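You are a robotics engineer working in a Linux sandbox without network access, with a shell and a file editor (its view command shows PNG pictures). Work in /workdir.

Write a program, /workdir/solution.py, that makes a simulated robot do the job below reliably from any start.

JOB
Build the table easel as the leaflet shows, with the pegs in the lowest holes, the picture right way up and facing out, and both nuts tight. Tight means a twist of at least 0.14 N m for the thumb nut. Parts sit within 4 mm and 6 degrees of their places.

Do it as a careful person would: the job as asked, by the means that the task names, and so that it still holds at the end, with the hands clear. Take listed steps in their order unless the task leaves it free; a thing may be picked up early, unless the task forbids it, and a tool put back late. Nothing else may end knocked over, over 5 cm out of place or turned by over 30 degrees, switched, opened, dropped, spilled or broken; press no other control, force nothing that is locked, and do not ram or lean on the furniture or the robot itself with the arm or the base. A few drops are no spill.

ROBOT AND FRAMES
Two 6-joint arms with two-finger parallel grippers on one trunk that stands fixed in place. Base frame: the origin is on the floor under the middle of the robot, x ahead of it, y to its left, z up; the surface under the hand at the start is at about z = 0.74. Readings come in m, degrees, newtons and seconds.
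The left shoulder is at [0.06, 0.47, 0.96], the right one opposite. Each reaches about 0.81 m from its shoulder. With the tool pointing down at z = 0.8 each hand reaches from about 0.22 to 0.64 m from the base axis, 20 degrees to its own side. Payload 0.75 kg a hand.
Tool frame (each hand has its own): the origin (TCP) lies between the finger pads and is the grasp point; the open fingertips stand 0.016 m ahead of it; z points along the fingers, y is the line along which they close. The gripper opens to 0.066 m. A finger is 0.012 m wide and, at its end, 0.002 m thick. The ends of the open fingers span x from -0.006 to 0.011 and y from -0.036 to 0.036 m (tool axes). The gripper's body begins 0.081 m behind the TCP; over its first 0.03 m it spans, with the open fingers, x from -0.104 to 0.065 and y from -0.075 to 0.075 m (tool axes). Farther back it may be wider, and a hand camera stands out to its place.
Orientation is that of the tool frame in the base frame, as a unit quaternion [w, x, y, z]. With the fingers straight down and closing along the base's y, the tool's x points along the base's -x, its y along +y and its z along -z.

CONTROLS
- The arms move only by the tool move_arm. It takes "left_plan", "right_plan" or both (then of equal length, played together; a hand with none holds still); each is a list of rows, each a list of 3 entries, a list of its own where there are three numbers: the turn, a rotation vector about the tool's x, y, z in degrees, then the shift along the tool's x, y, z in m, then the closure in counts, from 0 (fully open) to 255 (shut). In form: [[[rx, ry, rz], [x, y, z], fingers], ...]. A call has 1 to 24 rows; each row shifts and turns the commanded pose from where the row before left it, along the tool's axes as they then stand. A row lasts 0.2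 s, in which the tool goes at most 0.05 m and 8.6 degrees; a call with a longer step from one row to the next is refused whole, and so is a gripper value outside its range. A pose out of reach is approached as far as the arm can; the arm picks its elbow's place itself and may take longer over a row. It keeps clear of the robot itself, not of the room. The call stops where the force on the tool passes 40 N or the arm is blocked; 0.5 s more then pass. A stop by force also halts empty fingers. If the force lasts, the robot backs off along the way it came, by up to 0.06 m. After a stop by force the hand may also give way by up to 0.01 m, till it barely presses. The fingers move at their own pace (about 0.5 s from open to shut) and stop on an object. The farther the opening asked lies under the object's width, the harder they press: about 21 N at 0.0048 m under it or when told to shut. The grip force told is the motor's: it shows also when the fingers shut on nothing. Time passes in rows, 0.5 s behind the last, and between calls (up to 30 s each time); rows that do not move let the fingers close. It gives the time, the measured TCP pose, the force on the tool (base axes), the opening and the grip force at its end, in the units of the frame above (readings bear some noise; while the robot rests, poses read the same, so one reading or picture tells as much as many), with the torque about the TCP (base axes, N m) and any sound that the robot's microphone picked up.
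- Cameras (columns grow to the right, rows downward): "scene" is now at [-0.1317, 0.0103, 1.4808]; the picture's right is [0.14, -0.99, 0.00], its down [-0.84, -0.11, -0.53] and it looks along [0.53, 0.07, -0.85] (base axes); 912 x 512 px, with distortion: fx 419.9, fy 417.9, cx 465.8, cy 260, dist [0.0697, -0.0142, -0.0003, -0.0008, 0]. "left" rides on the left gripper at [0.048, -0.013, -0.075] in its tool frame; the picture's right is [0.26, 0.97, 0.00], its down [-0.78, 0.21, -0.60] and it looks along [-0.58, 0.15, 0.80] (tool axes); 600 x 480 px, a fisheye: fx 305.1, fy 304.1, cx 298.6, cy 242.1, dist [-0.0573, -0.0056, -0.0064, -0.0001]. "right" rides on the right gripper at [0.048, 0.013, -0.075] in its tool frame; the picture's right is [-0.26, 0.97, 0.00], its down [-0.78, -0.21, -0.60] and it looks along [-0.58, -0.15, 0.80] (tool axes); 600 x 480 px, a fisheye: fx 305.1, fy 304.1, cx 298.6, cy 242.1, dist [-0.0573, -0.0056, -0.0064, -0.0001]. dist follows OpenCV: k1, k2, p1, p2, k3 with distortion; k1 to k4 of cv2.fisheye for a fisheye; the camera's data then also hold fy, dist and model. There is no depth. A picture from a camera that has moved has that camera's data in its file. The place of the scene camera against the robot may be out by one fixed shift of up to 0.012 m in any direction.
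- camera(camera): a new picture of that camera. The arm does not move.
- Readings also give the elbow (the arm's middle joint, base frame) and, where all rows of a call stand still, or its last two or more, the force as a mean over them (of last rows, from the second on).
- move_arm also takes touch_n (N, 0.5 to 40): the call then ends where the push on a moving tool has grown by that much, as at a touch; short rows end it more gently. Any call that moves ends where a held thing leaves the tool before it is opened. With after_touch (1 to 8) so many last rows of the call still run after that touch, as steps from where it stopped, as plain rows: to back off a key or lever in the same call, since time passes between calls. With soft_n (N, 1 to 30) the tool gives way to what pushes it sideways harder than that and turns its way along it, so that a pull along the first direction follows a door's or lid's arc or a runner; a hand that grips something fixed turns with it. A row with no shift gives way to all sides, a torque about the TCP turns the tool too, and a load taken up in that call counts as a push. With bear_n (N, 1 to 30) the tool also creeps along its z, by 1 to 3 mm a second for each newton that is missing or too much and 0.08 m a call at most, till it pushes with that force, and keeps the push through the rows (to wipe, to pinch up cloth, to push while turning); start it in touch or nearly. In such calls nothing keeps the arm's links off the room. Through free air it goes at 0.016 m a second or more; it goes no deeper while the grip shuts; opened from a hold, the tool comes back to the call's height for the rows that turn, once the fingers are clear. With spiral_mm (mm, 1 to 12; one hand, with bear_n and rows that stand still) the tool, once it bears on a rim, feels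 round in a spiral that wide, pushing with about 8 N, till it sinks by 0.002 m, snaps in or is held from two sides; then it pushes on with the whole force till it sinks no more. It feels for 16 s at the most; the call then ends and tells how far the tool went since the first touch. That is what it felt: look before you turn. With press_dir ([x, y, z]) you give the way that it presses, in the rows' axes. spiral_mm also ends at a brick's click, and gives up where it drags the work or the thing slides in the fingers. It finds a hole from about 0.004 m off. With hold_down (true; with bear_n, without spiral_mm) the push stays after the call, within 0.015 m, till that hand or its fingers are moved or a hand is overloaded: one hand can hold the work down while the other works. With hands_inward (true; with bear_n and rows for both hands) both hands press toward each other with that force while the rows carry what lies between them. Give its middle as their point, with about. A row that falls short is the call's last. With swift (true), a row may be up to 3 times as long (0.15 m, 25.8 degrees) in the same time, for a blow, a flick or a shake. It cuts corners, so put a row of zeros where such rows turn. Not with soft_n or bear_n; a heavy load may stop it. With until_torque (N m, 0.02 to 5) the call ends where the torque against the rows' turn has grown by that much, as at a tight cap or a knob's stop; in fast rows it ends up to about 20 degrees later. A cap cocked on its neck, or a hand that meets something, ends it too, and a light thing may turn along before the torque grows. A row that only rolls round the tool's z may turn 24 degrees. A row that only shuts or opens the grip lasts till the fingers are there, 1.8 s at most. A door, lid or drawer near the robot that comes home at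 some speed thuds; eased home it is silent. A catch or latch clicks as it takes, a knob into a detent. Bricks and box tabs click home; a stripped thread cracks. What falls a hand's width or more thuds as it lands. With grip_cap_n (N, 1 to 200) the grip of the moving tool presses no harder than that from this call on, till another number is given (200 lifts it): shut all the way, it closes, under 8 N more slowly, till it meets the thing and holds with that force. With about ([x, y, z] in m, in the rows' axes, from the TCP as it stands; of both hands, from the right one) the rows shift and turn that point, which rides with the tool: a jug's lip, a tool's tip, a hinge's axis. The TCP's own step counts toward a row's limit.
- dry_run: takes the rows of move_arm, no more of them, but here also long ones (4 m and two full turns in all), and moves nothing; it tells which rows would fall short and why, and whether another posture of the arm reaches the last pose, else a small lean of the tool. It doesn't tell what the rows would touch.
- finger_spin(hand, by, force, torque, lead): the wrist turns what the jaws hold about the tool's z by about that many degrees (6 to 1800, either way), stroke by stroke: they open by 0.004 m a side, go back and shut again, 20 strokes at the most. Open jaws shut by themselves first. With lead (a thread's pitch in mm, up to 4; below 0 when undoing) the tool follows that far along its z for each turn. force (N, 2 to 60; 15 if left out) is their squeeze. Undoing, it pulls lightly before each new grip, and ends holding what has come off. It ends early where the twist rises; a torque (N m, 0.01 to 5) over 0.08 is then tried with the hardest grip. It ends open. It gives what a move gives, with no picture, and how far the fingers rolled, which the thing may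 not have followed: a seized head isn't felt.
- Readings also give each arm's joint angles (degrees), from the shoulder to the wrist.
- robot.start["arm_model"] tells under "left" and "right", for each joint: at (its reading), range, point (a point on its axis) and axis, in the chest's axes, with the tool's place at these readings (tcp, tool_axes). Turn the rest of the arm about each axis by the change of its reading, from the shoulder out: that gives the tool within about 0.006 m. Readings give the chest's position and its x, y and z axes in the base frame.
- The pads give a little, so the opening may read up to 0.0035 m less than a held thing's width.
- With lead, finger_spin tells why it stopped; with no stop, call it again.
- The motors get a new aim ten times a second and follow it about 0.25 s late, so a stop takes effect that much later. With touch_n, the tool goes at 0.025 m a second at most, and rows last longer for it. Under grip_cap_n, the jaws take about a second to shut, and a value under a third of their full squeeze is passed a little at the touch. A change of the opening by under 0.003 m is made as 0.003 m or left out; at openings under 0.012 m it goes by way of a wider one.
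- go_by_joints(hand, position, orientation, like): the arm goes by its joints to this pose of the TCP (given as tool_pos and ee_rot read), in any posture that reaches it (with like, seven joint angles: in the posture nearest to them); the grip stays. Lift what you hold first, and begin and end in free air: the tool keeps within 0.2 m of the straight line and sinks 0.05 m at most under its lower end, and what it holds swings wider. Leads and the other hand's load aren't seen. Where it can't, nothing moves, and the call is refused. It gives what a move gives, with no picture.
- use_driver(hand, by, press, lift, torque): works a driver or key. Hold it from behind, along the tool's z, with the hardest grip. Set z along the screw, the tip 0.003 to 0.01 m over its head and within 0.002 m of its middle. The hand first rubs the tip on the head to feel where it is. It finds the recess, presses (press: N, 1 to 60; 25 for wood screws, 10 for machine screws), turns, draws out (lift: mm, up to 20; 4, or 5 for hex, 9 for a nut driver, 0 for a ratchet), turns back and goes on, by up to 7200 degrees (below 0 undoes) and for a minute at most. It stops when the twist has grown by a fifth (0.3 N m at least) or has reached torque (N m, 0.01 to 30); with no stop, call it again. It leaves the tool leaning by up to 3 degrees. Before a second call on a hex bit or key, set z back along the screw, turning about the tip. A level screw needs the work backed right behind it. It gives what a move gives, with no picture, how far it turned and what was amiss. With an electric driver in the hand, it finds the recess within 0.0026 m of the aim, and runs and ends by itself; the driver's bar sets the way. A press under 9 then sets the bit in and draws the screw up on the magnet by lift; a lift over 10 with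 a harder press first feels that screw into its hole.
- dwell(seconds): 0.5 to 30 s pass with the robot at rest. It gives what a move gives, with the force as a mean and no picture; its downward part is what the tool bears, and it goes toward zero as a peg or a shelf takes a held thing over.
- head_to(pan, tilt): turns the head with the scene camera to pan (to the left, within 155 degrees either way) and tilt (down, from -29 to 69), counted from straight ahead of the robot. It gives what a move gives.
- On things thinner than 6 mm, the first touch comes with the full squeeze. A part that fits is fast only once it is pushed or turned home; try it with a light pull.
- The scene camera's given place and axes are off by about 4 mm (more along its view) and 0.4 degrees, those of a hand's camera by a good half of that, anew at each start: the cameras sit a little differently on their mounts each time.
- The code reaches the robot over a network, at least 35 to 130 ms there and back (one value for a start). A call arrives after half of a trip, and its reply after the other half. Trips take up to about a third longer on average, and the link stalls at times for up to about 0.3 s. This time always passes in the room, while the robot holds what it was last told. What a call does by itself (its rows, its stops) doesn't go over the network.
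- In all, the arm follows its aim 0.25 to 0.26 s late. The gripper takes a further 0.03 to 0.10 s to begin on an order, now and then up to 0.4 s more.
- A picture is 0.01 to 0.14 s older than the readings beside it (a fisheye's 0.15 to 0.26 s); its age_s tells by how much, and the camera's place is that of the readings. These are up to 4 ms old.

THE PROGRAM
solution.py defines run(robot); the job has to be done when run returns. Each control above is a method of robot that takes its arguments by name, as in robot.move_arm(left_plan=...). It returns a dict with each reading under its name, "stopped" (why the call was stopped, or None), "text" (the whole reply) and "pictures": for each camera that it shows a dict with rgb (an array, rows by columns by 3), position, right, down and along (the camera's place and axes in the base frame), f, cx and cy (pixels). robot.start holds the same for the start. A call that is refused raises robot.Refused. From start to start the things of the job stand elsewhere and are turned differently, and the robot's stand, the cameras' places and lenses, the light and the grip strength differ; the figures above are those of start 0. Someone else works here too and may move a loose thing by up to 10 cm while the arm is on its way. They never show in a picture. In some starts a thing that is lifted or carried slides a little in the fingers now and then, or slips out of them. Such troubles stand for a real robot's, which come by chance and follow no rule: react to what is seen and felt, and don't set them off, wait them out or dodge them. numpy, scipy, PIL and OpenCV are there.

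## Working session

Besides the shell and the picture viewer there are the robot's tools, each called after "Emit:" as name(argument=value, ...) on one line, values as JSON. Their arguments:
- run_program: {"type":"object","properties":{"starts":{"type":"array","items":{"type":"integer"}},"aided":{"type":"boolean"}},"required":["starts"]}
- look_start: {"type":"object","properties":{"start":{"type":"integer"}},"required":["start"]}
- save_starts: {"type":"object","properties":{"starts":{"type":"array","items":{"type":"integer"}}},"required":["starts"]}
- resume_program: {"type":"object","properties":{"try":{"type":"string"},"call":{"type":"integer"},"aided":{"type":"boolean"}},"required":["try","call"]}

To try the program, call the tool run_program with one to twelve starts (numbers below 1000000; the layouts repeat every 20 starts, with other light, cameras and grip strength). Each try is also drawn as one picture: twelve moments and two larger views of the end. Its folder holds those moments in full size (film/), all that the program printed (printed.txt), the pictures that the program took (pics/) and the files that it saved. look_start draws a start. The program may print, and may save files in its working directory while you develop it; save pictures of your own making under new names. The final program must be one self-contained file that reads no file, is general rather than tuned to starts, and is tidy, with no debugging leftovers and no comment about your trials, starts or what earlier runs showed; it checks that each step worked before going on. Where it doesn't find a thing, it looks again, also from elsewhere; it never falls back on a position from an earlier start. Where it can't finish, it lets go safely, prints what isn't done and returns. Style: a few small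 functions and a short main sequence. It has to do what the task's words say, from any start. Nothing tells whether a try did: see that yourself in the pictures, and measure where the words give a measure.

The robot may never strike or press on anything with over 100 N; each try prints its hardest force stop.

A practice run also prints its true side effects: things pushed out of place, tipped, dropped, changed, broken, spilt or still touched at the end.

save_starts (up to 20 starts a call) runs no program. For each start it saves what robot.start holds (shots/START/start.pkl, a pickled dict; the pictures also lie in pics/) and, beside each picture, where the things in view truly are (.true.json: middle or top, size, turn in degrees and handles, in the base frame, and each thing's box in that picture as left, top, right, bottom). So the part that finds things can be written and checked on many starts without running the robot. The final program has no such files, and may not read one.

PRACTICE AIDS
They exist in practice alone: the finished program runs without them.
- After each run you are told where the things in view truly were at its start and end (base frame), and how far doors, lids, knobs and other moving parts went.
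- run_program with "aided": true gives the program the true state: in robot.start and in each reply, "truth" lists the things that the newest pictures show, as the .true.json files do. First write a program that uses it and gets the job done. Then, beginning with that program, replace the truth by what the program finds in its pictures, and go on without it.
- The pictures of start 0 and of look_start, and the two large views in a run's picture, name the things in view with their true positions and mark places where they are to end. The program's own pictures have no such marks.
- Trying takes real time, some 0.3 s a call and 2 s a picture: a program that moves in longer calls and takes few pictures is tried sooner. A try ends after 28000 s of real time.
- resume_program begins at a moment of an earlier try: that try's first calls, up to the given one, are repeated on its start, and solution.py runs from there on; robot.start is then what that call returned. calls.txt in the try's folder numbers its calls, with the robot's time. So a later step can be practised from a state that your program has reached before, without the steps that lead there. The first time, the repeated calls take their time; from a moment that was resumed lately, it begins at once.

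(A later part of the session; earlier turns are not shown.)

```bash
cd /workdir; cp solution_033.py solution.py; cat src/a_geo.py src/b_shapes.py src/c_see.py
```

```text
"""Builds the table easel with two arms.

Lengths are in mm and angles in degrees. Every part, link and camera is a Frame whose pose is
refined by matching its model's edges to the pictures; this also calibrates the arms.
"""
from collections import namedtuple
from contextlib import contextmanager, suppress
from functools import cached_property
from itertools import groupby, product

import cv2
import numpy as np
from scipy.spatial import ConvexHull
from scipy.spatial.transform import Rotation

inv, norm = np.linalg.inv, np.linalg.norm
X, Y, Z = np.eye(3)
RAD = np.pi / 180
rng = np.random.default_rng(0)


class Trouble(Exception):
    """A step did not work."""


def drawn(options):
    return options[rng.integers(len(options))]


# ---------------------------------------------------------------- geometry

def pose(shift=(0, 0, 0), spin=(0, 0, 0)):
    T = np.eye(4)
    T[:3, :3] = cv2.Rodrigues(np.asarray(spin, float) * RAD)[0]
    T[:3, 3] = shift
    return T


def turn(spin):
    return pose(spin=spin)


def spin_of(T):
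    return Rotation.from_matrix(T[:3, :3]).as_rotvec() / RAD


def at(T, points):
    return np.asarray(points, float) @ T[:3, :3].T + T[:3, 3]


def unit(v):
    return v / norm(v, axis=-1, keepdims=True)


def aimed(origin, z, y):
    """The pose at origin with this z axis and a y axis as near as can be to the given one."""
    T = pose(origin)
    z = unit(np.asarray(z, float))
    x = unit(np.cross(y, z))
    T[:3, :3] = np.c_[x, np.cross(z, x), z]
    return T


def line(A, B, pace):
    """Poses on the straight way from A to B, at most pace mm (or half as many degrees) apart."""
    spin, shift = spin_of(inv(A) @ B), B[:3, 3] - A[:3, 3]
    n = int(max(norm(shift), 2 * norm(spin)) / pace) + 1
    return [pose(shift * k / n) @ A @ turn(spin * k / n) for k in range(1, n + 1)]


# ---------------------------------------------------------------- kinematics

LINKS = [((0, 0, 0), Z), ((0, 0, 0), Y), ((59.55, 0, 300), Y), ((0, 0, 300), Z), ((0, 0, 0), Y), ((0, 0, 199.7), Z)]
LOW, HIGH = np.array([[-120, -60, 8, -168, 10, -168], [120, 66, 150, 168, 121, 168]], float)


def chain(shoulder, q):
    """The poses of an arm's six links; the last is the tool."""
    poses = [shoulder]
    for (offset, axis), angle in zip(LINKS, q):
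        poses.append(poses[-1] @ pose(offset, axis * angle))
    return poses[1:]


def jacobian(poses, point):
    """How a point of the tool shifts, and how the tool turns, with each joint."""
    axes = np.array([T[:3, :3] @ axis for T, (_, axis) in zip(poses, LINKS)])
    return np.cross(axes, [point - T[:3, 3] for T in poses]).T * RAD, axes.T


def inverse(T):
    """Joint angles (elbow up, wrist unflipped) for a tool pose in the shoulder's frame, or None."""
    (upper, _), (fore, _), (hand, _) = LINKS[2], LINKS[3], LINKS[5]
    wrist, a, b = T[:3, 3] - hand[2] * T[:3, 2], norm(upper), fore[2]
    cosine = (wrist @ wrist - a * a - b * b) / (2 * a * b)
    if abs(cosine) > 1:
        return None
    bend, crank = np.arccos(cosine), np.arctan2(upper[0], upper[2])
    lean = np.arctan2(np.hypot(*wrist[:2]), wrist[2]) - np.arctan2(b * np.sin(bend), a + b * cosine)
    q = np.array([np.arctan2(wrist[1], wrist[0]), lean - crank, bend + crank]) / RAD
    R = (turn(Z * q[0]) @ turn(Y * (q[1] + q[2]))).T @ T
    wrist = np.arctan2([R[1, 2], np.hypot(R[0, 2], R[1, 2]), R[2, 1]], [R[0, 2], R[2, 2], -R[2, 0]])
    return np.r_[q, wrist / RAD]


# ---------------------------------------------------------------- shapes

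def box(x, y, z):
    return np.array(list(product(x, y, z)), float)


def ring(radius, z, n=24):
    angle = (np.arange(n) + 0.5) * 2 * np.pi / n
    return np.c_[radius * np.cos(angle), radius * np.sin(angle), np.full(n, z)]


def drum(radius, z0, z1, n=24):
    return np.vstack([ring(radius, z0, n), ring(radius, z1, n)])


def square(side, z):
    return ring(side / 2 ** 0.5, z, 4)


def pair(points, y=60):
    return [points + Y * y, points - Y * y]


class Shape:
    """Convex solids and the outlines of their holes, sampled along the edges. Of a black shape only the contour shows."""

    def __init__(self, solids, holes=(), spacing=3.0, black=False):
        self.pieces, self.solids, self.black, edges = solids, [], black, []
        for corners in solids:
            hull = ConvexHull(corners)
            self.solids.append(np.unique(hull.equations.round(4), axis=0))
            for f, g in ((f, g) for f, row in enumerate(hull.neighbors) for g in row if g > f):
                ends = corners[np.intersect1d(hull.simplices[f], hull.simplices[g])]
                if hull.equations[f, :3] @ hull.equations[g, :3] < 0.999:
                    edges.append((*ends, *hull.equations[[f, g], :3], 0))
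        for rim in holes:
            normal = unit(np.cross(rim[1] - rim[0], rim[2] - rim[1]))
            edges += [(a, b, normal, normal, 1) for a, b in zip(rim, np.roll(rim, 1, 0))]
        samples = []
        for a, b, left, right, hole in edges:
            n = max(1, round(norm(b - a) * (1 + hole) / spacing))
            samples += [(a + (b - a) * (k + 0.5) / n, unit(b - a), left, right, X * hole) for k in range(n)]
        self.points, self.along, self.left, self.right, hole = np.array(samples).transpose(1, 0, 2)
        self.hole = hole[:, 0] > 0
        self.rounded = ((self.left * self.right).sum(1) > 0.8) & ~self.hole | black
        self.bare = sum((self.points @ s[:, :3].T + s[:, 3]).max(1) < 0.2 for s in self.solids) == 1
        self.corners = np.vstack(solids)
        self.probes = np.vstack([self.points[::2], self.corners])
        self.middle = (self.corners.min(0) + self.corners.max(0)) / 2

    def outline(self, eye):
        """Which samples lie on an edge that faces the eye."""
        sight = unit(eye - self.points)
        a, b = (sight * self.left).sum(1), (sight * self.right).sum(1)
        return self.bare & np.where(self.rounded, a * b < 0, np.maximum(a, b) > 0.02 + 0.23 * self.hole)


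def finger(side, levels):
    """A piece of a finger from its cross sections (z, x range, y range)."""
    return np.vstack([box(x, np.multiply(y, side), [z]) for z, x, y in levels])


BEAM = pose((16.3, 0, 51.4), Y * 8)
MORTISE_DEPTH, PEG_HOLE, SHOULDER, STUD_TIP = 37.1, 66.8, 250.4, 272.0
BASE = Shape(pair(box((-115, 115), (-10, 10), (0, 29.3)), 100.2)
             + [box((-110, -50), (-90.2, 90.2), (2, 20.7)), box((85.6, 110), (-90.2, 90.2), (4.5, 23.4)),
                at(BEAM, box((-20, 20), (-90.2, 90.2), (-45.5, 0)))],
             [ring(23.4, 20.7) - X * 80] + [at(BEAM, rim) for rim in pair(square(16.9, 0))])
UPRIGHT = Shape([np.vstack([square(16, 0), square(16, 238.4), square(9.6, SHOULDER)]), drum(2.9, SHOULDER, STUD_TIP, 12)],
                [at(pose(Z * (PEG_HOLE + 25 * k), Y * face), ring(3.2, 8, 12)) for k in range(3) for face in (90, -90)])
PEG = Shape([np.vstack([drum(7.2, 0, 18), drum(8, 0.8, 17.2)]), np.vstack([drum(2.95, -24.2, 0, 12), ring(2.15, -25, 12)])],
            spacing=2, black=True)
LEDGE = Shape([box((-36.8, 16.2), (-105, 105), (0, 16)), box((-36.8, -30.4), (-105, 105), (16, 25))],
              pair(square(17.5, 16)) + pair(square(17.5, 0)[::-1]))
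CLAMP = Shape([box((-33, 16), (-85, 85), (0, 13.5)), box((-33, -27), (-85, 85), (-6.5, 0))],
              pair(square(17.5, 13.5)) + pair(square(17.5, 0)[::-1]))
RAIL = Shape([box((-11, 11), (-80, 80), (0, 12))], pair(ring(4.2, 12, 12)) + pair(ring(4.2, 0, 12)[::-1]))
CANVAS = Shape([box((-7.5, 7.5), (-89, 89), (0, 127))])
NUT = Shape([drum(13.9, 5, 15), drum(8.1, 0, 5)], [ring(3.25, 15, 12), ring(3.25, 0, 12)[::-1]], spacing=2)
POT = Shape([np.vstack([ring(21.1, 0), ring(23.3, 46)])])
BOARD = Shape([box((-160, 160), (-400, 400), (-9, 0)), box((37, 53), (265, 365), (0.5, 40))]
              + [box((x - 6, x + 6), (145, 235), (0.5, 12)) for x in (60, -80)]
              + [box((x - 3.8, x + 3.8), (-325, -205), (0.5, 14)) for x in (112.3, 137.7)]
              + [rest - Y * 265 for rest in pair(box((45.7, 74.3), (-6, 6), (0.5, 9)), 35)], spacing=5)
TIP, KNUCKLE = (16.4, (-1.4, 9.1), (0, 0.6)), (-38, (-20.2, 19.7), (5.1, 25.3))
FINGERS = [Shape([finger(side, [TIP, KNUCKLE])]) for side in (1, -1)]
KNUCKLES = [Shape([finger(side, [KNUCKLE, (-46, (-24, 27), (5, 28)), (-60, (-26, 29), (6, 28))]),
                   finger(side, [(-60, (-18, 20), (5.5, 26)), (-74, (-18, 20), (5.5, 26))])], spacing=8) for side in (1, -1)]
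PALM = Shape([box((-24, 27), (-76, 76), (-106, -74)), drum(38, -232, -106, 8),
              np.vstack([box([-90], (-28, 28), [-91]), box([-108], (-28, 28), (-108, -125)),
                         box((-75, -25), (-28, 28), [-142]), box([-25], (-28, 28), [-106])])], spacing=10)
STALK = Shape([box((27, 64), (-11, 11), (-94, -68))], spacing=8)
UPPER_ARM = Shape([box((-30, 60), (-30, 30), (0, 320))], spacing=20)
FOREARM = Shape([box((-28, 28), (-32, 32), (0, 300))], spacing=15)


# ---------------------------------------------------------------- estimation

BLURS = (6, 3.5, 2, 1.2)


class Frame:
    """A pose relative to a parent. All frames share one vector of errors and its covariance."""
    every, error, cov = [], np.zeros(0), np.zeros((0, 0))

    def __init__(self, parent, nominal, sigma=0, shape=None):
        self.slot, self.shape = slice(len(Frame.error), len(Frame.error) + 6), shape
        Frame.every.append(self)
        Frame.error, Frame.cov = np.pad(Frame.error, (0, 6)), np.pad(Frame.cov, (0, 6))
        self.put(parent, nominal, sigma)

    def put(self, parent, nominal, sigma):
        self.parent, self.nominal = parent, nominal
        self.forget(0, sigma)

    def lay(self, parent, nominal, sigma):
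        """The same, with sigma along the parent's axes and about the shape's middle."""
        self.put(parent, nominal, 0)
        back, middle = nominal[:3, :3].T, self.shape.middle
        root = np.block([[back, np.cross(middle, back.T).T * RAD], [np.zeros((3, 3)), back]]) * sigma
        Frame.cov[self.slot, self.slot] = root @ root.T

    def rebase(self):
        """Takes the present estimate as the nominal pose."""
        self.nominal = self.nominal @ self.offset
        Frame.error[self.slot] = 0

    def forget(self, kept, sigma=0):
        """Keeps only this share of what is known about the frame's error."""
        kept = np.ones(6) * kept
        Frame.error[self.slot] *= kept
        Frame.cov[self.slot] *= kept[:, None]
        Frame.cov[:, self.slot] *= kept
        self.loosen(np.sqrt(1 - kept ** 2) * sigma)

    def loosen(self, sigma):
        Frame.cov[self.slot, self.slot] += np.diag(np.ones(6) * np.square(sigma))

    @property
    def offset(self):
        return pose(*Frame.error[self.slot].reshape(2, 3))

    @property
    def T(self):
        return (self.parent.T if self.parent else np.eye(4)) @ self.nominal @ self.offset

    def lever(self):
        """The frame's shift (at the world's origin) and spin for a unit of each error."""
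        lever = self.parent.lever() if self.parent else np.zeros((6, len(Frame.error)))
        R, origin = self.T[:3, :3], self.T[:3, 3]
        lever[:, self.slot] = np.block([[R, np.cross(origin, R.T).T * RAD], [np.zeros((3, 3)), R]])
        return lever


def planes(placed):
    """The faces of (shape, pose) pairs in the world, and where each solid's faces begin."""
    solids = [faces @ inv(T) for shape, T in placed for faces in shape.solids]
    return np.vstack(solids).astype(np.float32), np.cumsum([0] + [len(s) for s in solids[:-1]])


def hidden(points, eye, faces, starts):
    """Which points have a solid between them and the eye."""
    a = (faces @ np.r_[eye, 1] + 0.4)[:, None].astype(np.float32)
    b = faces[:, :3] @ points.T.astype(np.float32) + faces[:, 3:] + 0.4
    crossing = a / (a - b + 1e-9)
    enter = np.maximum.reduceat(np.where(a > 0, np.where(b < 0, crossing, 2), 0), starts)
    leave = np.minimum.reduceat(np.where((a <= 0) & (b > 0), crossing, 1), starts)
    return (enter < leave).any(0)


def camera_pose(picture):
    return aimed(np.multiply(picture["position"], 1000), picture["along"], picture["down"])


class View:
    """A picture, with the camera that took it and the robot's links that may block it."""

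    def __init__(self, picture, eye, blockers):
        self.picture, self.eye, self.blockers, self.fixed = picture, eye, blockers, None
        self.size = np.array(picture["rgb"].shape[1::-1])

    @cached_property
    def image(self):
        return cv2.GaussianBlur((self.picture["rgb"].astype(np.float32) / 255) ** 1.8, (0, 0), 0.7)

    @cached_property
    def ridges(self):
        """For each blur and each of eight directions, how much stronger the edges are than around them."""
        gx, gy = (cv2.Sobel(self.image ** 0.6, -1, *order) / 8 for order in ((1, 0), (0, 1)))
        xx, xy, yy = (np.einsum("ijk,ijk->ij", a, b) for a, b in ((gx, gx), (gx, gy), (gy, gy)))
        angles, maps = np.arange(8, dtype=np.float32) * np.pi / 8, {}
        rises = [np.sqrt(abs(xx * c * c + 2 * xy * c * s + yy * s * s)) for c, s in zip(np.cos(angles), np.sin(angles))]
        for blur in BLURS:
            smooth = [cv2.GaussianBlur(250 * rise / (rise + 0.03), (0, 0), blur) for rise in rises]
            maps[blur] = np.stack([(m - cv2.blur(m, (int(5 * blur) * 2 + 1,) * 2)).clip(-127, 127).astype(np.int8) for m in smooth])
        return maps

    def fix(self):
        """Keeps the view usable after the arms have moved."""
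        self.fixed = self.eye.T, [(link.shape, link.T) for link in self.blockers]
        return self

    @property
    def T(self):
        return self.fixed[0] if self.fixed else self.eye.T

    def project(self, points):
        p, (x, y, z) = self.picture, np.moveaxis(at(inv(self.T), points), -1, 0)
        d, r = p["dist"], np.hypot(x, y) + 1e-9
        angle = np.minimum(np.arctan2(r, z), 1.3)
        if p.get("model") == "fisheye":
            scale = angle * np.polyval([*d[::-1], 1], angle ** 2) / r
        else:
            scale = np.tan(angle) * np.polyval([d[4], d[1], d[0], 1], np.tan(angle) ** 2) / r
        return np.stack([p["f"] * x * scale + p["cx"], p["fy"] * y * scale + p["cy"]], -1)

    def shows(self, points, others):
        """Which points are in the picture and not hidden by the robot or the other (shape, pose) pairs."""
        pixels, T = self.project(points), self.T
        ok = ((pixels > 4) & (pixels < self.size - 5)).all(1) & (unit(points - T[:3, 3]) @ T[:3, 2] > 0.55)
        links = self.fixed[1] if self.fixed else [(link.shape, link.T) for link in self.blockers]
        ok[ok] = ~hidden(points[ok], T[:3, 3], *planes(links + others))
        return ok

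    def edges(self, bodies, scene):
        """For each body in view, the indices of its visible edge samples. A black one does not show before the robot."""
        others, found = [(body.shape, body.T) for body in scene], {}
        facing = [np.flatnonzero(body.shape.outline(at(inv(body.T), self.T[:3, 3]))) for body in bodies]
        shown = self.shows(np.vstack([at(b.T, b.shape.points[k]) for b, k in zip(bodies, facing)]), others)
        for body, k, ok in zip(bodies, facing, np.split(shown, np.cumsum([len(k) for k in facing]))):
            if body.shape.black:
                ok &= self.shows(1.6 * at(body.T, body.shape.points[k]) - 0.6 * self.T[:3, 3], [])
            if ok.sum() > 4:
                found[body] = k[ok]
        return found

    def predict(self, body, k):
        """Pixels of edge samples, the edges' normals, and how the pixels move with the errors."""
        T = body.T
        points = at(T, body.shape.points[k])
        pixels = self.project(points)
        slope = np.stack([self.project(points + 0.01 * axis) - pixels for axis in (X, Y, Z)], 2) * 100
        normals = unit(np.einsum("nij,nj->ni", slope, body.shape.along[k] @ T[:3, :3].T))[:, ::-1] * (1, -1)
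        lever = body.lever() - (0 if self.fixed else self.eye.lever())
        return pixels, normals, np.concatenate([slope, np.cross(points[:, None], slope) * RAD], 2), lever

    def nearest_edges(self, pixels, normals, reach):
        """How far along each normal the nearest edge lies, and how clear it is (0 to 1)."""
        across, colours = np.arange(-reach - 1.5, reach + 2)[:, None] * normals[:, None], 0
        for aside in (-1.2, 0, 1.2):
            spots = ((pixels + aside * normals[:, ::-1] * (1, -1))[:, None] + across).astype(np.float32)
            colours = colours + cv2.remap(self.image, spots, None, cv2.INTER_LINEAR, borderMode=cv2.BORDER_REPLICATE) / 3
        rise = norm(np.diff(colours, axis=1), axis=2)
        a, b, c = rise[:, :-2], rise[:, 1:-1], rise[:, 2:]
        offset = np.arange(-reach, reach + 1) + np.clip(0.5 * (a - c) / np.minimum(a - 2 * b + c, -1e-6), -0.5, 0.5)
        contrast = b / (colours[:, 1:-2] + colours[:, 2:-1] + 0.01).mean(2) ** 0.45
        clear = np.where((b >= a) & (b > c) & (contrast > 0.013), contrast / (contrast + 0.045), 0)
        best = np.arange(len(pixels)), (clear * np.exp(-(offset / reach) ** 2)).argmax(1)
        return offset[best], clear[best]

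    def edge_strength(self, pixels, normals, ridges):
        """How much the edges across these normals stand out at these pixels."""
        direction = np.rint(np.arctan2(normals[..., 1], normals[..., 0]) / np.pi * 8).astype(int) % 8
        u, v = (np.rint(pixels[..., k].clip(0, self.size[k] - 1)).astype(np.int16) for k in (0, 1))
        return ridges[direction, v, u]

    def novelty(self, scene):
        """Weights for the pixels that are low along the edges of the known things."""
        weights = np.ones(self.size[::-1], np.float32)
        for body, k in self.edges(scene, scene).items():
            for u, v in self.project(at(body.T, body.shape.points[k])):
                cv2.circle(weights, (round(u), round(v)), 4, 0.2, -1)
        return weights


def search(views, bodies, scene):
    """Sets the errors to the random draw that best lays the bodies' edges on those in the pictures."""
    prior, basis = Frame.error.copy(), None
    for blur in BLURS + BLURS[-1:]:
        samples = []
        for view in views:
            found = view.edges(bodies, scene)
            share = 350 / len(views) / max(1, sum(map(len, found.values())))
            for body, k in found.items():
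                pixels, normals, slope, lever = view.predict(body, rng.permutation(k)[:int(len(k) * share) + 1])
                samples.append((view, pixels, normals, slope @ lever))
        if not samples:
            return
        if basis is None:
            variance, axes = np.linalg.eigh(Frame.cov)
            root, motion = axes * np.sqrt(variance.clip(0)), np.vstack([s[3] for s in samples])
            _, spread, axes = np.linalg.svd(np.vstack(motion @ root) / len(motion) ** 0.5, full_matrices=False)
            if spread[0] < 1.2:
                return
            basis, spread = root @ axes[spread > 0.4].T, spread[spread > 0.4]
            draws, best = np.zeros((1, len(spread))), 0
        if blur > 2 and blur > spread[0]:
            continue
        jitter = 1.1 if len(draws) == 1 else np.minimum(0.4, 1.3 * blur / spread) * rng.uniform(0.2, 1, (2000, 1))
        noise = rng.normal(size=(8000 if len(draws) == 1 else 2000, len(spread))) * jitter
        draws = np.vstack([draws, draws[rng.integers(len(draws), size=len(noise))] + noise])
        steps = (draws - best).astype(np.float32)
        score = sum(view.edge_strength(np.float32(pixels) + np.tensordot(steps, np.float32(motion @ basis), (1, 2)),
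                                       normals, view.ridges[blur]).sum(1) for view, pixels, normals, motion in samples)
        draws = draws[np.argsort(0.004 * score.max() * (draws ** 2).sum(1) - score)[:20]]
        best = draws[0]
        Frame.error = prior + basis @ best


def fit(views, bodies, scene):
    """Updates all frames from the pictures. Gives each body's share of matched edges and their number."""
    prior = Frame.error.copy()
    search(views, bodies, scene)
    reaches, rounds = [4, 3, 2, 2], 0
    while reaches:
        reach, rounds = reaches[0], rounds + 1
        info, pull, tally = 0 * Frame.cov, 0 * prior, {body: np.zeros(2) for body in bodies}
        for view in views:
            for body, k in view.edges(bodies, scene).items():
                pixels, normals, slope, lever = view.predict(body, k)
                miss, clear = view.nearest_edges(pixels, normals, reach)
                matched = (abs(miss) < reach / 2) & (clear > 0)
                tally[body] += matched.sum(), len(k)
                weight = clear / (1 + (3 * miss / reach) ** 2) * (matched.mean() > 0.3)
                weight *= min(1, 30 / (weight.sum() + 1e-9)) / (reach / 4) ** 2
                rows = np.einsum("ni,nij->nj", normals, slope)
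                info += lever.T @ (rows.T * weight @ rows) @ lever
                pull += lever.T @ (rows.T @ (weight * miss))
        cov = np.linalg.solve(np.eye(len(prior)) + Frame.cov @ info, Frame.cov)
        step = prior + cov @ (pull + info @ (Frame.error - prior)) - Frame.error
        Frame.error = Frame.error + step
        if step @ info @ step < 25 or rounds > 8:
            del reaches[0]
    Frame.cov = (cov + cov.T) / 2
    return {body: (hits / max(n, 1), n) for body, (hits, n) in tally.items()}


def refit(views, bodies, scene, doubts):
    """Fits bodies whose frames may have moved by these sigmas or, if that fits clearly better, by some times more.
    Gives their matched share; a poor match changes nothing."""
    start, results = (Frame.error.copy(), Frame.cov.copy()), []
    for scale in (1, 3, 8):
        Frame.error, Frame.cov = map(np.copy, start)
        for frame, sigma in doubts:
            frame.loosen(np.multiply(sigma, scale))
        prior = Frame.error.copy(), Frame.cov.copy()
        shares, counts = np.transpose(list(fit(views, bodies, scene).values()))
        share = (shares @ counts + 6) / (counts.sum() + 10)
        if scale == 1 or share > 0.68:
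            results.append((share - 0.04 * scale ** 0.5, share, (Frame.error, Frame.cov) if share > 0.45 else prior))
        if share > 0.76 or not doubts:
            break
    _, share, (Frame.error, Frame.cov) = max(results, key=lambda result: result[0])
    return share
```

```bash
cd /workdir; cat src/d_move.py src/e_world.py
```

```text
# ---------------------------------------------------------------- the arms

WOBBLE = (0.6, 0.6, 0.6, 0.12, 0.12, 0.12)
SWING = np.array([9, 9, 7, 4, 5, 3])
OPEN, PAD = 66.0, np.array([3.8, 0, 16.4])
CLASP = pose(PAD - Z * 5)


def about_clasp(spin):
    return CLASP @ turn(spin) @ inv(CLASP)


class Obstacles:
    """A snapshot of (shape, pose) pairs to keep clear of."""

    def __init__(self, placed):
        self.faces, self.starts = planes(placed)
        self.points = np.vstack([at(T, shape.probes) for shape, T in placed]).astype(np.float32)

    def gap(self, placed):
        """The least distance to these (shape, pose) pairs, up to 30 mm."""
        points = np.vstack([at(T, shape.probes) for shape, T in placed]).astype(np.float32)
        near = self.points[((self.points > points.min(0) - 30) & (self.points < points.max(0) + 30)).all(1)]
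        return min(np.maximum.reduceat(faces[:, :3] @ spots.T + faces[:, 3:], starts).min(initial=30)
                   for spots, (faces, starts) in ((points, (self.faces, self.starts)), (near, planes(placed))))


def slack(q):
    """How many degrees the joints are from their limits and the palm from the forearm. A straight elbow is unsteady."""
    return min((q - LOW).min(), (HIGH - q).min(), HIGH[4] + 25 * np.cos(q[5] * RAD) - q[4], (q[2] - 14) / 5)


class Arm:
    def __init__(self, cell, name, side):
        self.cell, self.name, self.side = cell, name, side
        self.mount = pose((60, 470 * side, 960))
        self.links = [Frame(None, self.mount, (5, 5, 2, 0.1, 0.1, 0))]
        for (_, axis), sigma, shape in zip(LINKS, (1.5, 0.8, 0.8, 4, 2, 2), (None, UPPER_ARM, FOREARM, None, None, None)):
            self.links.append(Frame(self.links[-1], pose(), np.r_[0, 0, 0, axis * sigma], shape))
        self.hand = Frame(self.links[-1], pose(), WOBBLE, PALM)
        self.jaws = [Frame(self.hand, pose(), 0, shape) for shape in FINGERS + KNUCKLES]
        self.bulk = [self.links[2], self.links[3], self.hand] + self.jaws
        self.q, self.held, self.opening, self.trim = np.zeros(6), None, OPEN, np.zeros((2, 6))
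        self.strained = False
        self.read(cell.robot.start)
        seat = inv(self.hand.T) @ camera_pose(cell.robot.start["pictures"][name])
        self.eye = Frame(self.hand, seat, (2.5, 2.5, 2.5, 0.25, 0.25, 0.25))
        self.clasp = Frame(self.hand, CLASP)
        self.stalk = Frame(self.hand, pose(Y * seat[1, 3]), 0, STALK)

    def read(self, reply):
        """Takes over the readings; the tool's position refines the rounded joint angles."""
        self.angles = reply[self.name + "_joint angles"]
        q = np.delete(self.angles, 2) * np.where([1, 0, 0, 1, 0, 1], -self.side, 1)
        poses = chain(self.mount, q)
        J, miss = jacobian(poses, poses[-1][:3, 3])[0], np.multiply(reply[self.name + "_tool_pos"], 1000) - poses[-1][:3, 3]
        q = q + J.T @ np.linalg.solve(J @ J.T + 20 * np.eye(3), miss)
        self.hand.forget(np.exp(-norm(q - self.q) / 40), WOBBLE)
        self.q, self.width = q, reply[self.name + "_grip_width"] * 1000
        self.torque = reply[self.name + "_wrist_torque"]
        for link, (offset, axis), angle in zip(self.links[1:], LINKS, q):
            link.nominal = pose(offset, axis * angle)
        for jaw, side in zip(self.jaws, (1, -1, 1, -1)):
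            jaw.nominal = pose(Y * side * self.width / 2)

    @property
    def bias(self):
        """What the joints' true angles have over their readings."""
        return np.array([Frame.error[link.slot][3:].sum() for link in self.links[1:]])

    def solve(self, T):
        """The joint readings at which the tool truly has this pose, or None."""
        q = inverse(inv(self.links[0].T) @ T @ inv(self.hand.offset))
        return None if q is None or slack(q - self.bias) < 0 else q - self.bias

    def posture(self, T):
        q = self.solve(T)
        if q is None:
            raise Trouble(f"the {self.name} arm does not reach")
        return q

    def tool(self, q):
        return chain(self.links[0].T, q + self.bias)[-1] @ self.hand.offset

    def drift(self, T):
        """How far the tool is reckoned to be from where it is read, at this pose."""
        return (self.tool(inverse(inv(self.mount) @ T)) - T)[:3, 3]

    def grasper(self, T, width):
        """The (shape, pose) pairs of the hand at this pose and opening."""
        jaws = [(jaw.shape, T @ pose(Y * side * width / 2)) for jaw, side in zip(self.jaws, (1, -1, 1, -1))]
        return [(PALM, T), (STALK, T @ self.stalk.nominal)] + jaws

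    def body(self, q, width, cargo=()):
        """The same with the forearm, at these readings, and with (shape, pose) pairs given in the tool's frame."""
        poses = chain(self.links[0].T, q + self.bias)
        T = poses[-1] @ self.hand.offset
        return [(FOREARM, poses[2])] + self.grasper(T, width) + [(shape, T @ load) for shape, load in cargo]

    @property
    def load(self):
        """The held part's pose in the tool's frame."""
        return inv(self.hand.T) @ self.held.T

    def pivoted(self, angle):
        """The same after the part has pivoted between the pads."""
        return about_clasp(Y * angle) @ self.load

    @property
    def cargo(self):
        """The room that the held part takes up."""
        return [(self.held.shape, self.pivoted(angle)) for angle in (-7, 7) if self.held]

    def lead(self, q, way):
        """How far the aim has to lie ahead of joints that move this way, for their sag and friction."""
        poses = chain(pose(), q * (0, 1, 1, 1, 1, 1))
        weight = 0.008 * poses[2][0, 3] + 0.011 * at(poses[5], -Z * 140)[0]
        sag = np.array([0, -0.15 * weight, -0.1, 0, 0, 0])
        friction = np.array([0.15, 0.15 + 0.17 * abs(weight), 0.4, 0.25, 0.25, 0.25])
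        return sag + self.trim[0] + way * (friction + self.trim[1])

    def anchor(self):
        """Commands the present pose outright, so that the aim from which the rows count is known."""
        T = chain(self.mount, self.q + self.lead(self.q, np.zeros(6)))[-1]
        position, (x, y, z, w) = T[:3, 3].round(1), Rotation.from_matrix(T[:3, :3]).as_quat().round(4)
        self.aim = pose(position, Rotation.from_quat([x, y, z, w]).as_rotvec() / RAD)
        with suppress(self.cell.robot.Refused):
            self.cell.note(self.cell.robot.go_by_joints(hand=self.name, position=(position / 1000).tolist(),
                                                        orientation=[w, x, y, z], like=self.angles))

    def rows_to(self, q, way):
        """Rows that bring the aim there; they are rounded as the robot rounds them."""
        goal, rows = chain(self.mount, q + self.lead(q, way))[-1], []
        step = inv(self.aim) @ goal
        for left in range(int(max(norm(step[:3, 3]) / 45, norm(spin_of(step)) / 8)) + 1, 0, -1):
            step = inv(self.aim) @ goal
            spin, shift = (spin_of(step) / left).round(2), (step[:3, 3] / left).round(1)
            self.aim = self.aim @ pose(shift, spin)
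            rows.append([spin.tolist(), (shift / 1000).tolist(), self.closure])
        return rows

    @property
    def closure(self):
        return int(np.clip(round(255 * (1 - self.opening / OPEN)), 0, 255))

    def send(self, rows, **options):
        for first in range(0, len(rows), 24):
            reply = {"stopped": "refused"}
            with suppress(self.cell.robot.Refused):
                reply = self.cell.note(self.cell.robot.move_arm(**{self.name + "_plan": rows[first:first + 24]}, **options))
            if reply["stopped"] or any(words in reply["text"] for words in ("now the measured", "out of reach")):
                self.aim = chain(self.mount, self.q)[-1]
                raise Trouble(f"the {self.name} arm fell short: {reply['stopped'] or 'out of reach'}")

    def drive(self, path, learn=False):
        """Follows joint waypoints, one for each row. With learn, the way is free and the miss trims the lead."""
        rows, last, way = [], self.q, np.zeros(6)
        for q in path:
            moving = abs(q - last) * SWING > 0.3
            new = np.where(moving, np.sign(q - last), way)
            if len(path) > 1 and new[1] != way[1]:
                rows += self.rows_to(last, new)
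            last, way = np.where(moving, q, last), new
            rows += self.rows_to(last, way)
        self.strained = True
        self.send(rows)
        if learn:
            miss = np.clip(last - self.q, -0.6, 0.6) * 0.2
            self.trim = np.clip(self.trim * 0.97 + [miss * abs(way), miss * way], -0.8, 0.8)

    def follow(self, poses, learn=False):
        self.drive([self.posture(T) for T in poses], learn)

    def slide(self, T, pace=8, learn=False):
        self.follow(line(self.hand.T, T, pace), learn)

    def nudge(self, T, point, learn=False):
        """A short move of this point of the tool. The shoulder sticks and slips, so the other joints stand in for it."""
        q = self.posture(T)
        if norm(at(T, point) - at(self.hand.T, point)) > 12:
            return self.slide(T, 5, learn)
        poses = chain(self.mount, q)
        shift, spin = jacobian(poses, at(poses[-1], point))
        J = np.vstack([shift, spin * 0.3])
        spared = np.insert(np.linalg.lstsq(np.delete(J, 1, 1), J[:, 1], rcond=None)[0], 1, -1) * (q[1] - self.q[1])
        self.drive([q + spared * (norm(spin @ spared) < 1 and abs(spared).max() < 3)], learn)

    def settle(self, T, point, within, tries=6):
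        """Moves the tool through free air till this point of it is where the pose would have it."""
        for _ in range(tries):
            if norm(at(self.hand.T, point) - at(T, point)) < within and norm(spin_of(inv(T) @ self.hand.T)) < 1.2:
                return
            self.nudge(T, point, learn=True)

    def press(self, T, way, depth):
        """Aims at a pose with the soft joints strained, so that the fingertips bear along way on what they touch."""
        q = self.posture(T)
        poses = chain(self.mount, q)
        J = jacobian(poses, at(poses[-1], PAD))[0]
        self.drive([q + J.T @ way * depth / norm(J.T @ way) ** 2])

    def rest(self):
        """Takes the strain off the joints, so that they do not creep."""
        if self.strained:
            self.strained = False
            self.send(self.rows_to(self.q, np.zeros(6)))

    def grip(self, opening, force=200):
        self.opening = opening
        self.send([[[0, 0, 0], [0, 0, 0], self.closure]], grip_cap_n=force)

    def hold(self, part, grasp):
        """Takes the part as gripped. The pads centre and square it; only along them may it be off the planned grasp."""
        miss, self.held = inv(self.hand.T @ CLASP) @ part.T @ grasp @ CLASP, part
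        self.clasp.forget(0, (0.3, 0.3, 0.3, 0.6, 0.3, 0.6))
        part.put(self.clasp, pose(miss[:3, 3] * (1, 0, 1), spin_of(miss) * Y) @ inv(grasp @ CLASP), 0)

    def route(self, goal):
        """Joint waypoints of a free way to the goal, from two random trees. A held part stays over the table."""
        obstacles, cargo = self.cell.obstacles(self, self.held), self.cargo
        ends = [(q, obstacles.gap(self.body(q, self.width, cargo))) for q in (self.q, goal)]

        def inset(q):
            return at(self.tool(q) @ cargo[0][1], cargo[0][0].middle)[0] - self.cell.brink if cargo else 0

        def free(a, b):
            for q in rng.permutation(np.linspace(a, b, int(norm((b - a) * SWING) / 14) + 2)[1:]):
                margin = min([16] + [gap - 2 + norm((q - end) * SWING) / 12 for end, gap in ends])
                if slack(q) < least_slack or inset(q) < least_inset or obstacles.gap(self.body(q, self.width, cargo)) < margin:
                    return False
            return True

        least_slack, least_inset = min(0, slack(self.q)), min(0, inset(self.q), inset(goal)) - 25
        trees, path = ([[self.q]], [[goal]]), [self.q, goal] if free(self.q, goal) else None
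        for attempt in range(0 if path else 600):
            own, other = trees[attempt % 2], trees[1 - attempt % 2]
            stem = drawn(own)
            q = stem[-1] + rng.random() * 0.5 * (other[0][0] - stem[-1]) + rng.normal((0, -40, -20, 0, 0, 0), 70) / SWING
            if free(stem[-1], q):
                own.append(stem + [q])
                twig = min(other, key=lambda t: norm((t[-1] - q) * SWING))
                if free(q, twig[-1]):
                    path = (own[-1] + twig[::-1])[::-1 if attempt % 2 else 1]
                    break
        if not path:
            raise Trouble(f"no free way for the {self.name} arm")
        for k in range(len(path) - 2, 0, -1):
            if free(path[k - 1], path[k + 1]):
                del path[k]
        return path

    def travel(self, goal):
        path, pace = self.route(goal), 22 if self.held else 32
        self.drive([q for a, b in zip(path, path[1:]) for q in np.linspace(a, b, int(norm((b - a) * SWING) / pace) + 2)[1:]])
        self.drive([goal], learn=True)

    def visit(self, goals):
        """Goes to the first of these postures to which there is a way."""
        for goal in goals[:4]:
            with suppress(Trouble):
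                return self.travel(goal)
# ---------------------------------------------------------------- the work place

PLATFORM = Shape([box((-200, 182), (-700, 700), (600, 835))] + pair(drum(85, 836, 930, 8) + X * 60, 470), spacing=25)
SURROUNDINGS = Shape([box((-200, 600), (-900, 700), (-60, -9)), box((205, 315), (-255, -115), (-9, 18)),
                      box((-500, 600), (670, 800), (-9, 700)), box((480, 600), (-900, 700), (-9, 700)),
                      box((-100, 600), (-900, 700), (660, 700)),
                      np.vstack([box((-200, 110), (-900, -520), (-9, 10)), box((-200, 110), (-900, -590), [75])]),
                      np.vstack([box((180, 450), (-50, 520), [-9]), box((235, 450), (-50, 520), [265])])], spacing=25)
SNUG = (0.6, 0.6, 0.2, 0.2, 0.2, 0.3)


class Cell:
    """The robot and what it knows of the things before it."""

    def __init__(self, robot):
        self.robot, self.lenses = robot, robot.start["pictures"]
        self.left, self.right = self.arms = Arm(self, "left", 1), Arm(self, "right", -1)
        self.head = Frame(None, camera_pose(self.lenses["scene"]), (6, 6, 6, 0.35, 0.35, 0.35))
        self.platform = Frame(None, pose(), 0, PLATFORM)
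        self.board = board = Frame(None, pose((420, 0, 749)), (70, 50, 1, 0, 0, 2), BOARD)
        self.base = Frame(board, pose(X * 30), SNUG, BASE)
        self.stand = Frame(self.base, BEAM @ pose(-Z * MORTISE_DEPTH))
        self.uprights = [Frame(board, pose((125, y, 20), -Y * 90), 0.3, UPRIGHT) for y in (165, 215)]
        self.pegs = [Frame(board, pose((35.5, y, 27.8), -Y * 94), (0.4, 0.4, 0.6, 1, 1.5, 0), PEG) for y in (287, 343)]
        self.clamp = Frame(board, pose((-3.5, -265, 9.5)), SNUG, CLAMP)
        self.canvas = Frame(board, pose((125, -265, 0)), SNUG, CANVAS)
        self.scene = [board, self.base, self.clamp, self.canvas] + self.uprights + self.pegs
        self.ledge, self.rail, self.pot, *self.nuts = [
            Frame(board, pose((x, y, 0)), 0, shape)
            for shape, x, y in [(LEDGE, -100, -265), (RAIL, 60, -265), (POT, 0, 340)] + [(NUT, -50, 340)] * 2]
        self.homes, self.matches, self.taken_from, self.views = {}, {}, [], []

    def note(self, reply):
        for arm in self.arms:
            arm.read(reply)
        return reply

    @property
    def easel(self):
        return [part for part in self.scene if part.parent in (self.base, self.stand, *self.uprights)]

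    @property
    def holder(self):
        return next((arm for arm in self.arms if arm.held), None)

    @property
    def brink(self):
        """The least x at which a thing that falls stays on the table."""
        return self.board.T[0, 3] - 120

    @property
    def loose(self):
        return [part for part in self.scene if part.parent is self.board and part is not self.base]

    @property
    def strays(self):
        """The loose parts whose edges have lately not been where they should be."""
        return [part for part, (hits, count) in self.matches.items()
                if part in self.loose and not part.shape.black and hits < 0.38 * (count - 40)]

    def other(self, arm):
        return self.right if arm is self.left else self.left

    def obstacles(self, arm, *ignored, also=()):
        """What this arm has to keep clear of; with no arm, only the things."""
        things = self.scene + [self.platform] + (self.other(arm).bulk + [self.other(arm).stalk] if arm else [])
        return Obstacles([(t.shape, t.T) for t in things if t not in ignored] + [(SURROUNDINGS, self.board.T), *also])

    def view(self, arm=None):
        """A new picture from an arm's camera or from the head."""
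        name = arm.name if arm else "scene"
        picture = self.robot.camera(camera=name)["pictures"][name]
        blockers = self.left.bulk + self.right.bulk + [a.stalk for a in self.arms if a is not arm] + [self.platform]
        return View(picture, arm.eye if arm else self.head, blockers)

    def look(self, arms, *groups):
        """Takes pictures with these arms; fits these (bodies, doubts) in turn, then all the other things."""
        for arm in arms:
            arm.rest()
        views = [self.view(arm) for arm in arms]
        shares = [refit(views, bodies, self.scene, doubts) for bodies, doubts in groups]
        rest = [b for b in self.scene if not any(b in bodies for bodies, _ in groups)]
        others = fit(views, rest, self.scene) if rest else {}
        self.matches = {body: self.matches.get(body, 0) * (0.7 if count else 1) + np.multiply((share, 1), count)
                        for body, (share, count) in others.items()}
        self.views = [view.fix() for view in views]
        self.platform.nominal = pose(self.right.drift(aimed((250, -250, 790), -Z, X)))
        return shares

    def viewpoints(self, arm, point, distances, obstacles, margin, count, side=None):
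        """Free postures from which the arm's camera has the point in the clear part of its picture, with their views."""
        seat, found = inv(arm.hand.T) @ arm.eye.T, []
        side, spread = (Z * 0.4 + unit(arm.mount[:3, 3] - point) * 0.7, 0.8) if side is None else (side, 0.15)
        sight = inv(aimed(seat[:3, 3], (-0.33, -seat[1, 3] / 130, 0.94), Y))
        for _ in range(150 * count):
            back = unit(rng.normal(side, spread))
            q = arm.solve(aimed(point + back * rng.uniform(*distances), rng.normal(-back, 0.12), rng.normal(size=3)) @ sight)
            if back[2] > -0.1 and q is not None and slack(q) > 4 and obstacles.gap(arm.body(q, OPEN)) > margin:
                view = View(self.lenses[arm.name], None, None)
                view.fixed = arm.tool(q) @ seat, [p for p in arm.body(q, OPEN) if p[0] is not STALK] + [(b.shape, b.T) for b in self.other(arm).bulk]
                found.append((q, view))
                if len(found) == count:
                    break
        return found

    def park(self, arm):
        home = arm.posture(aimed((290, 490 * arm.side, 1010), (0.1, 0, -1), Y))
        if abs(arm.q - home).max() > 4:
            arm.travel(home)
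```

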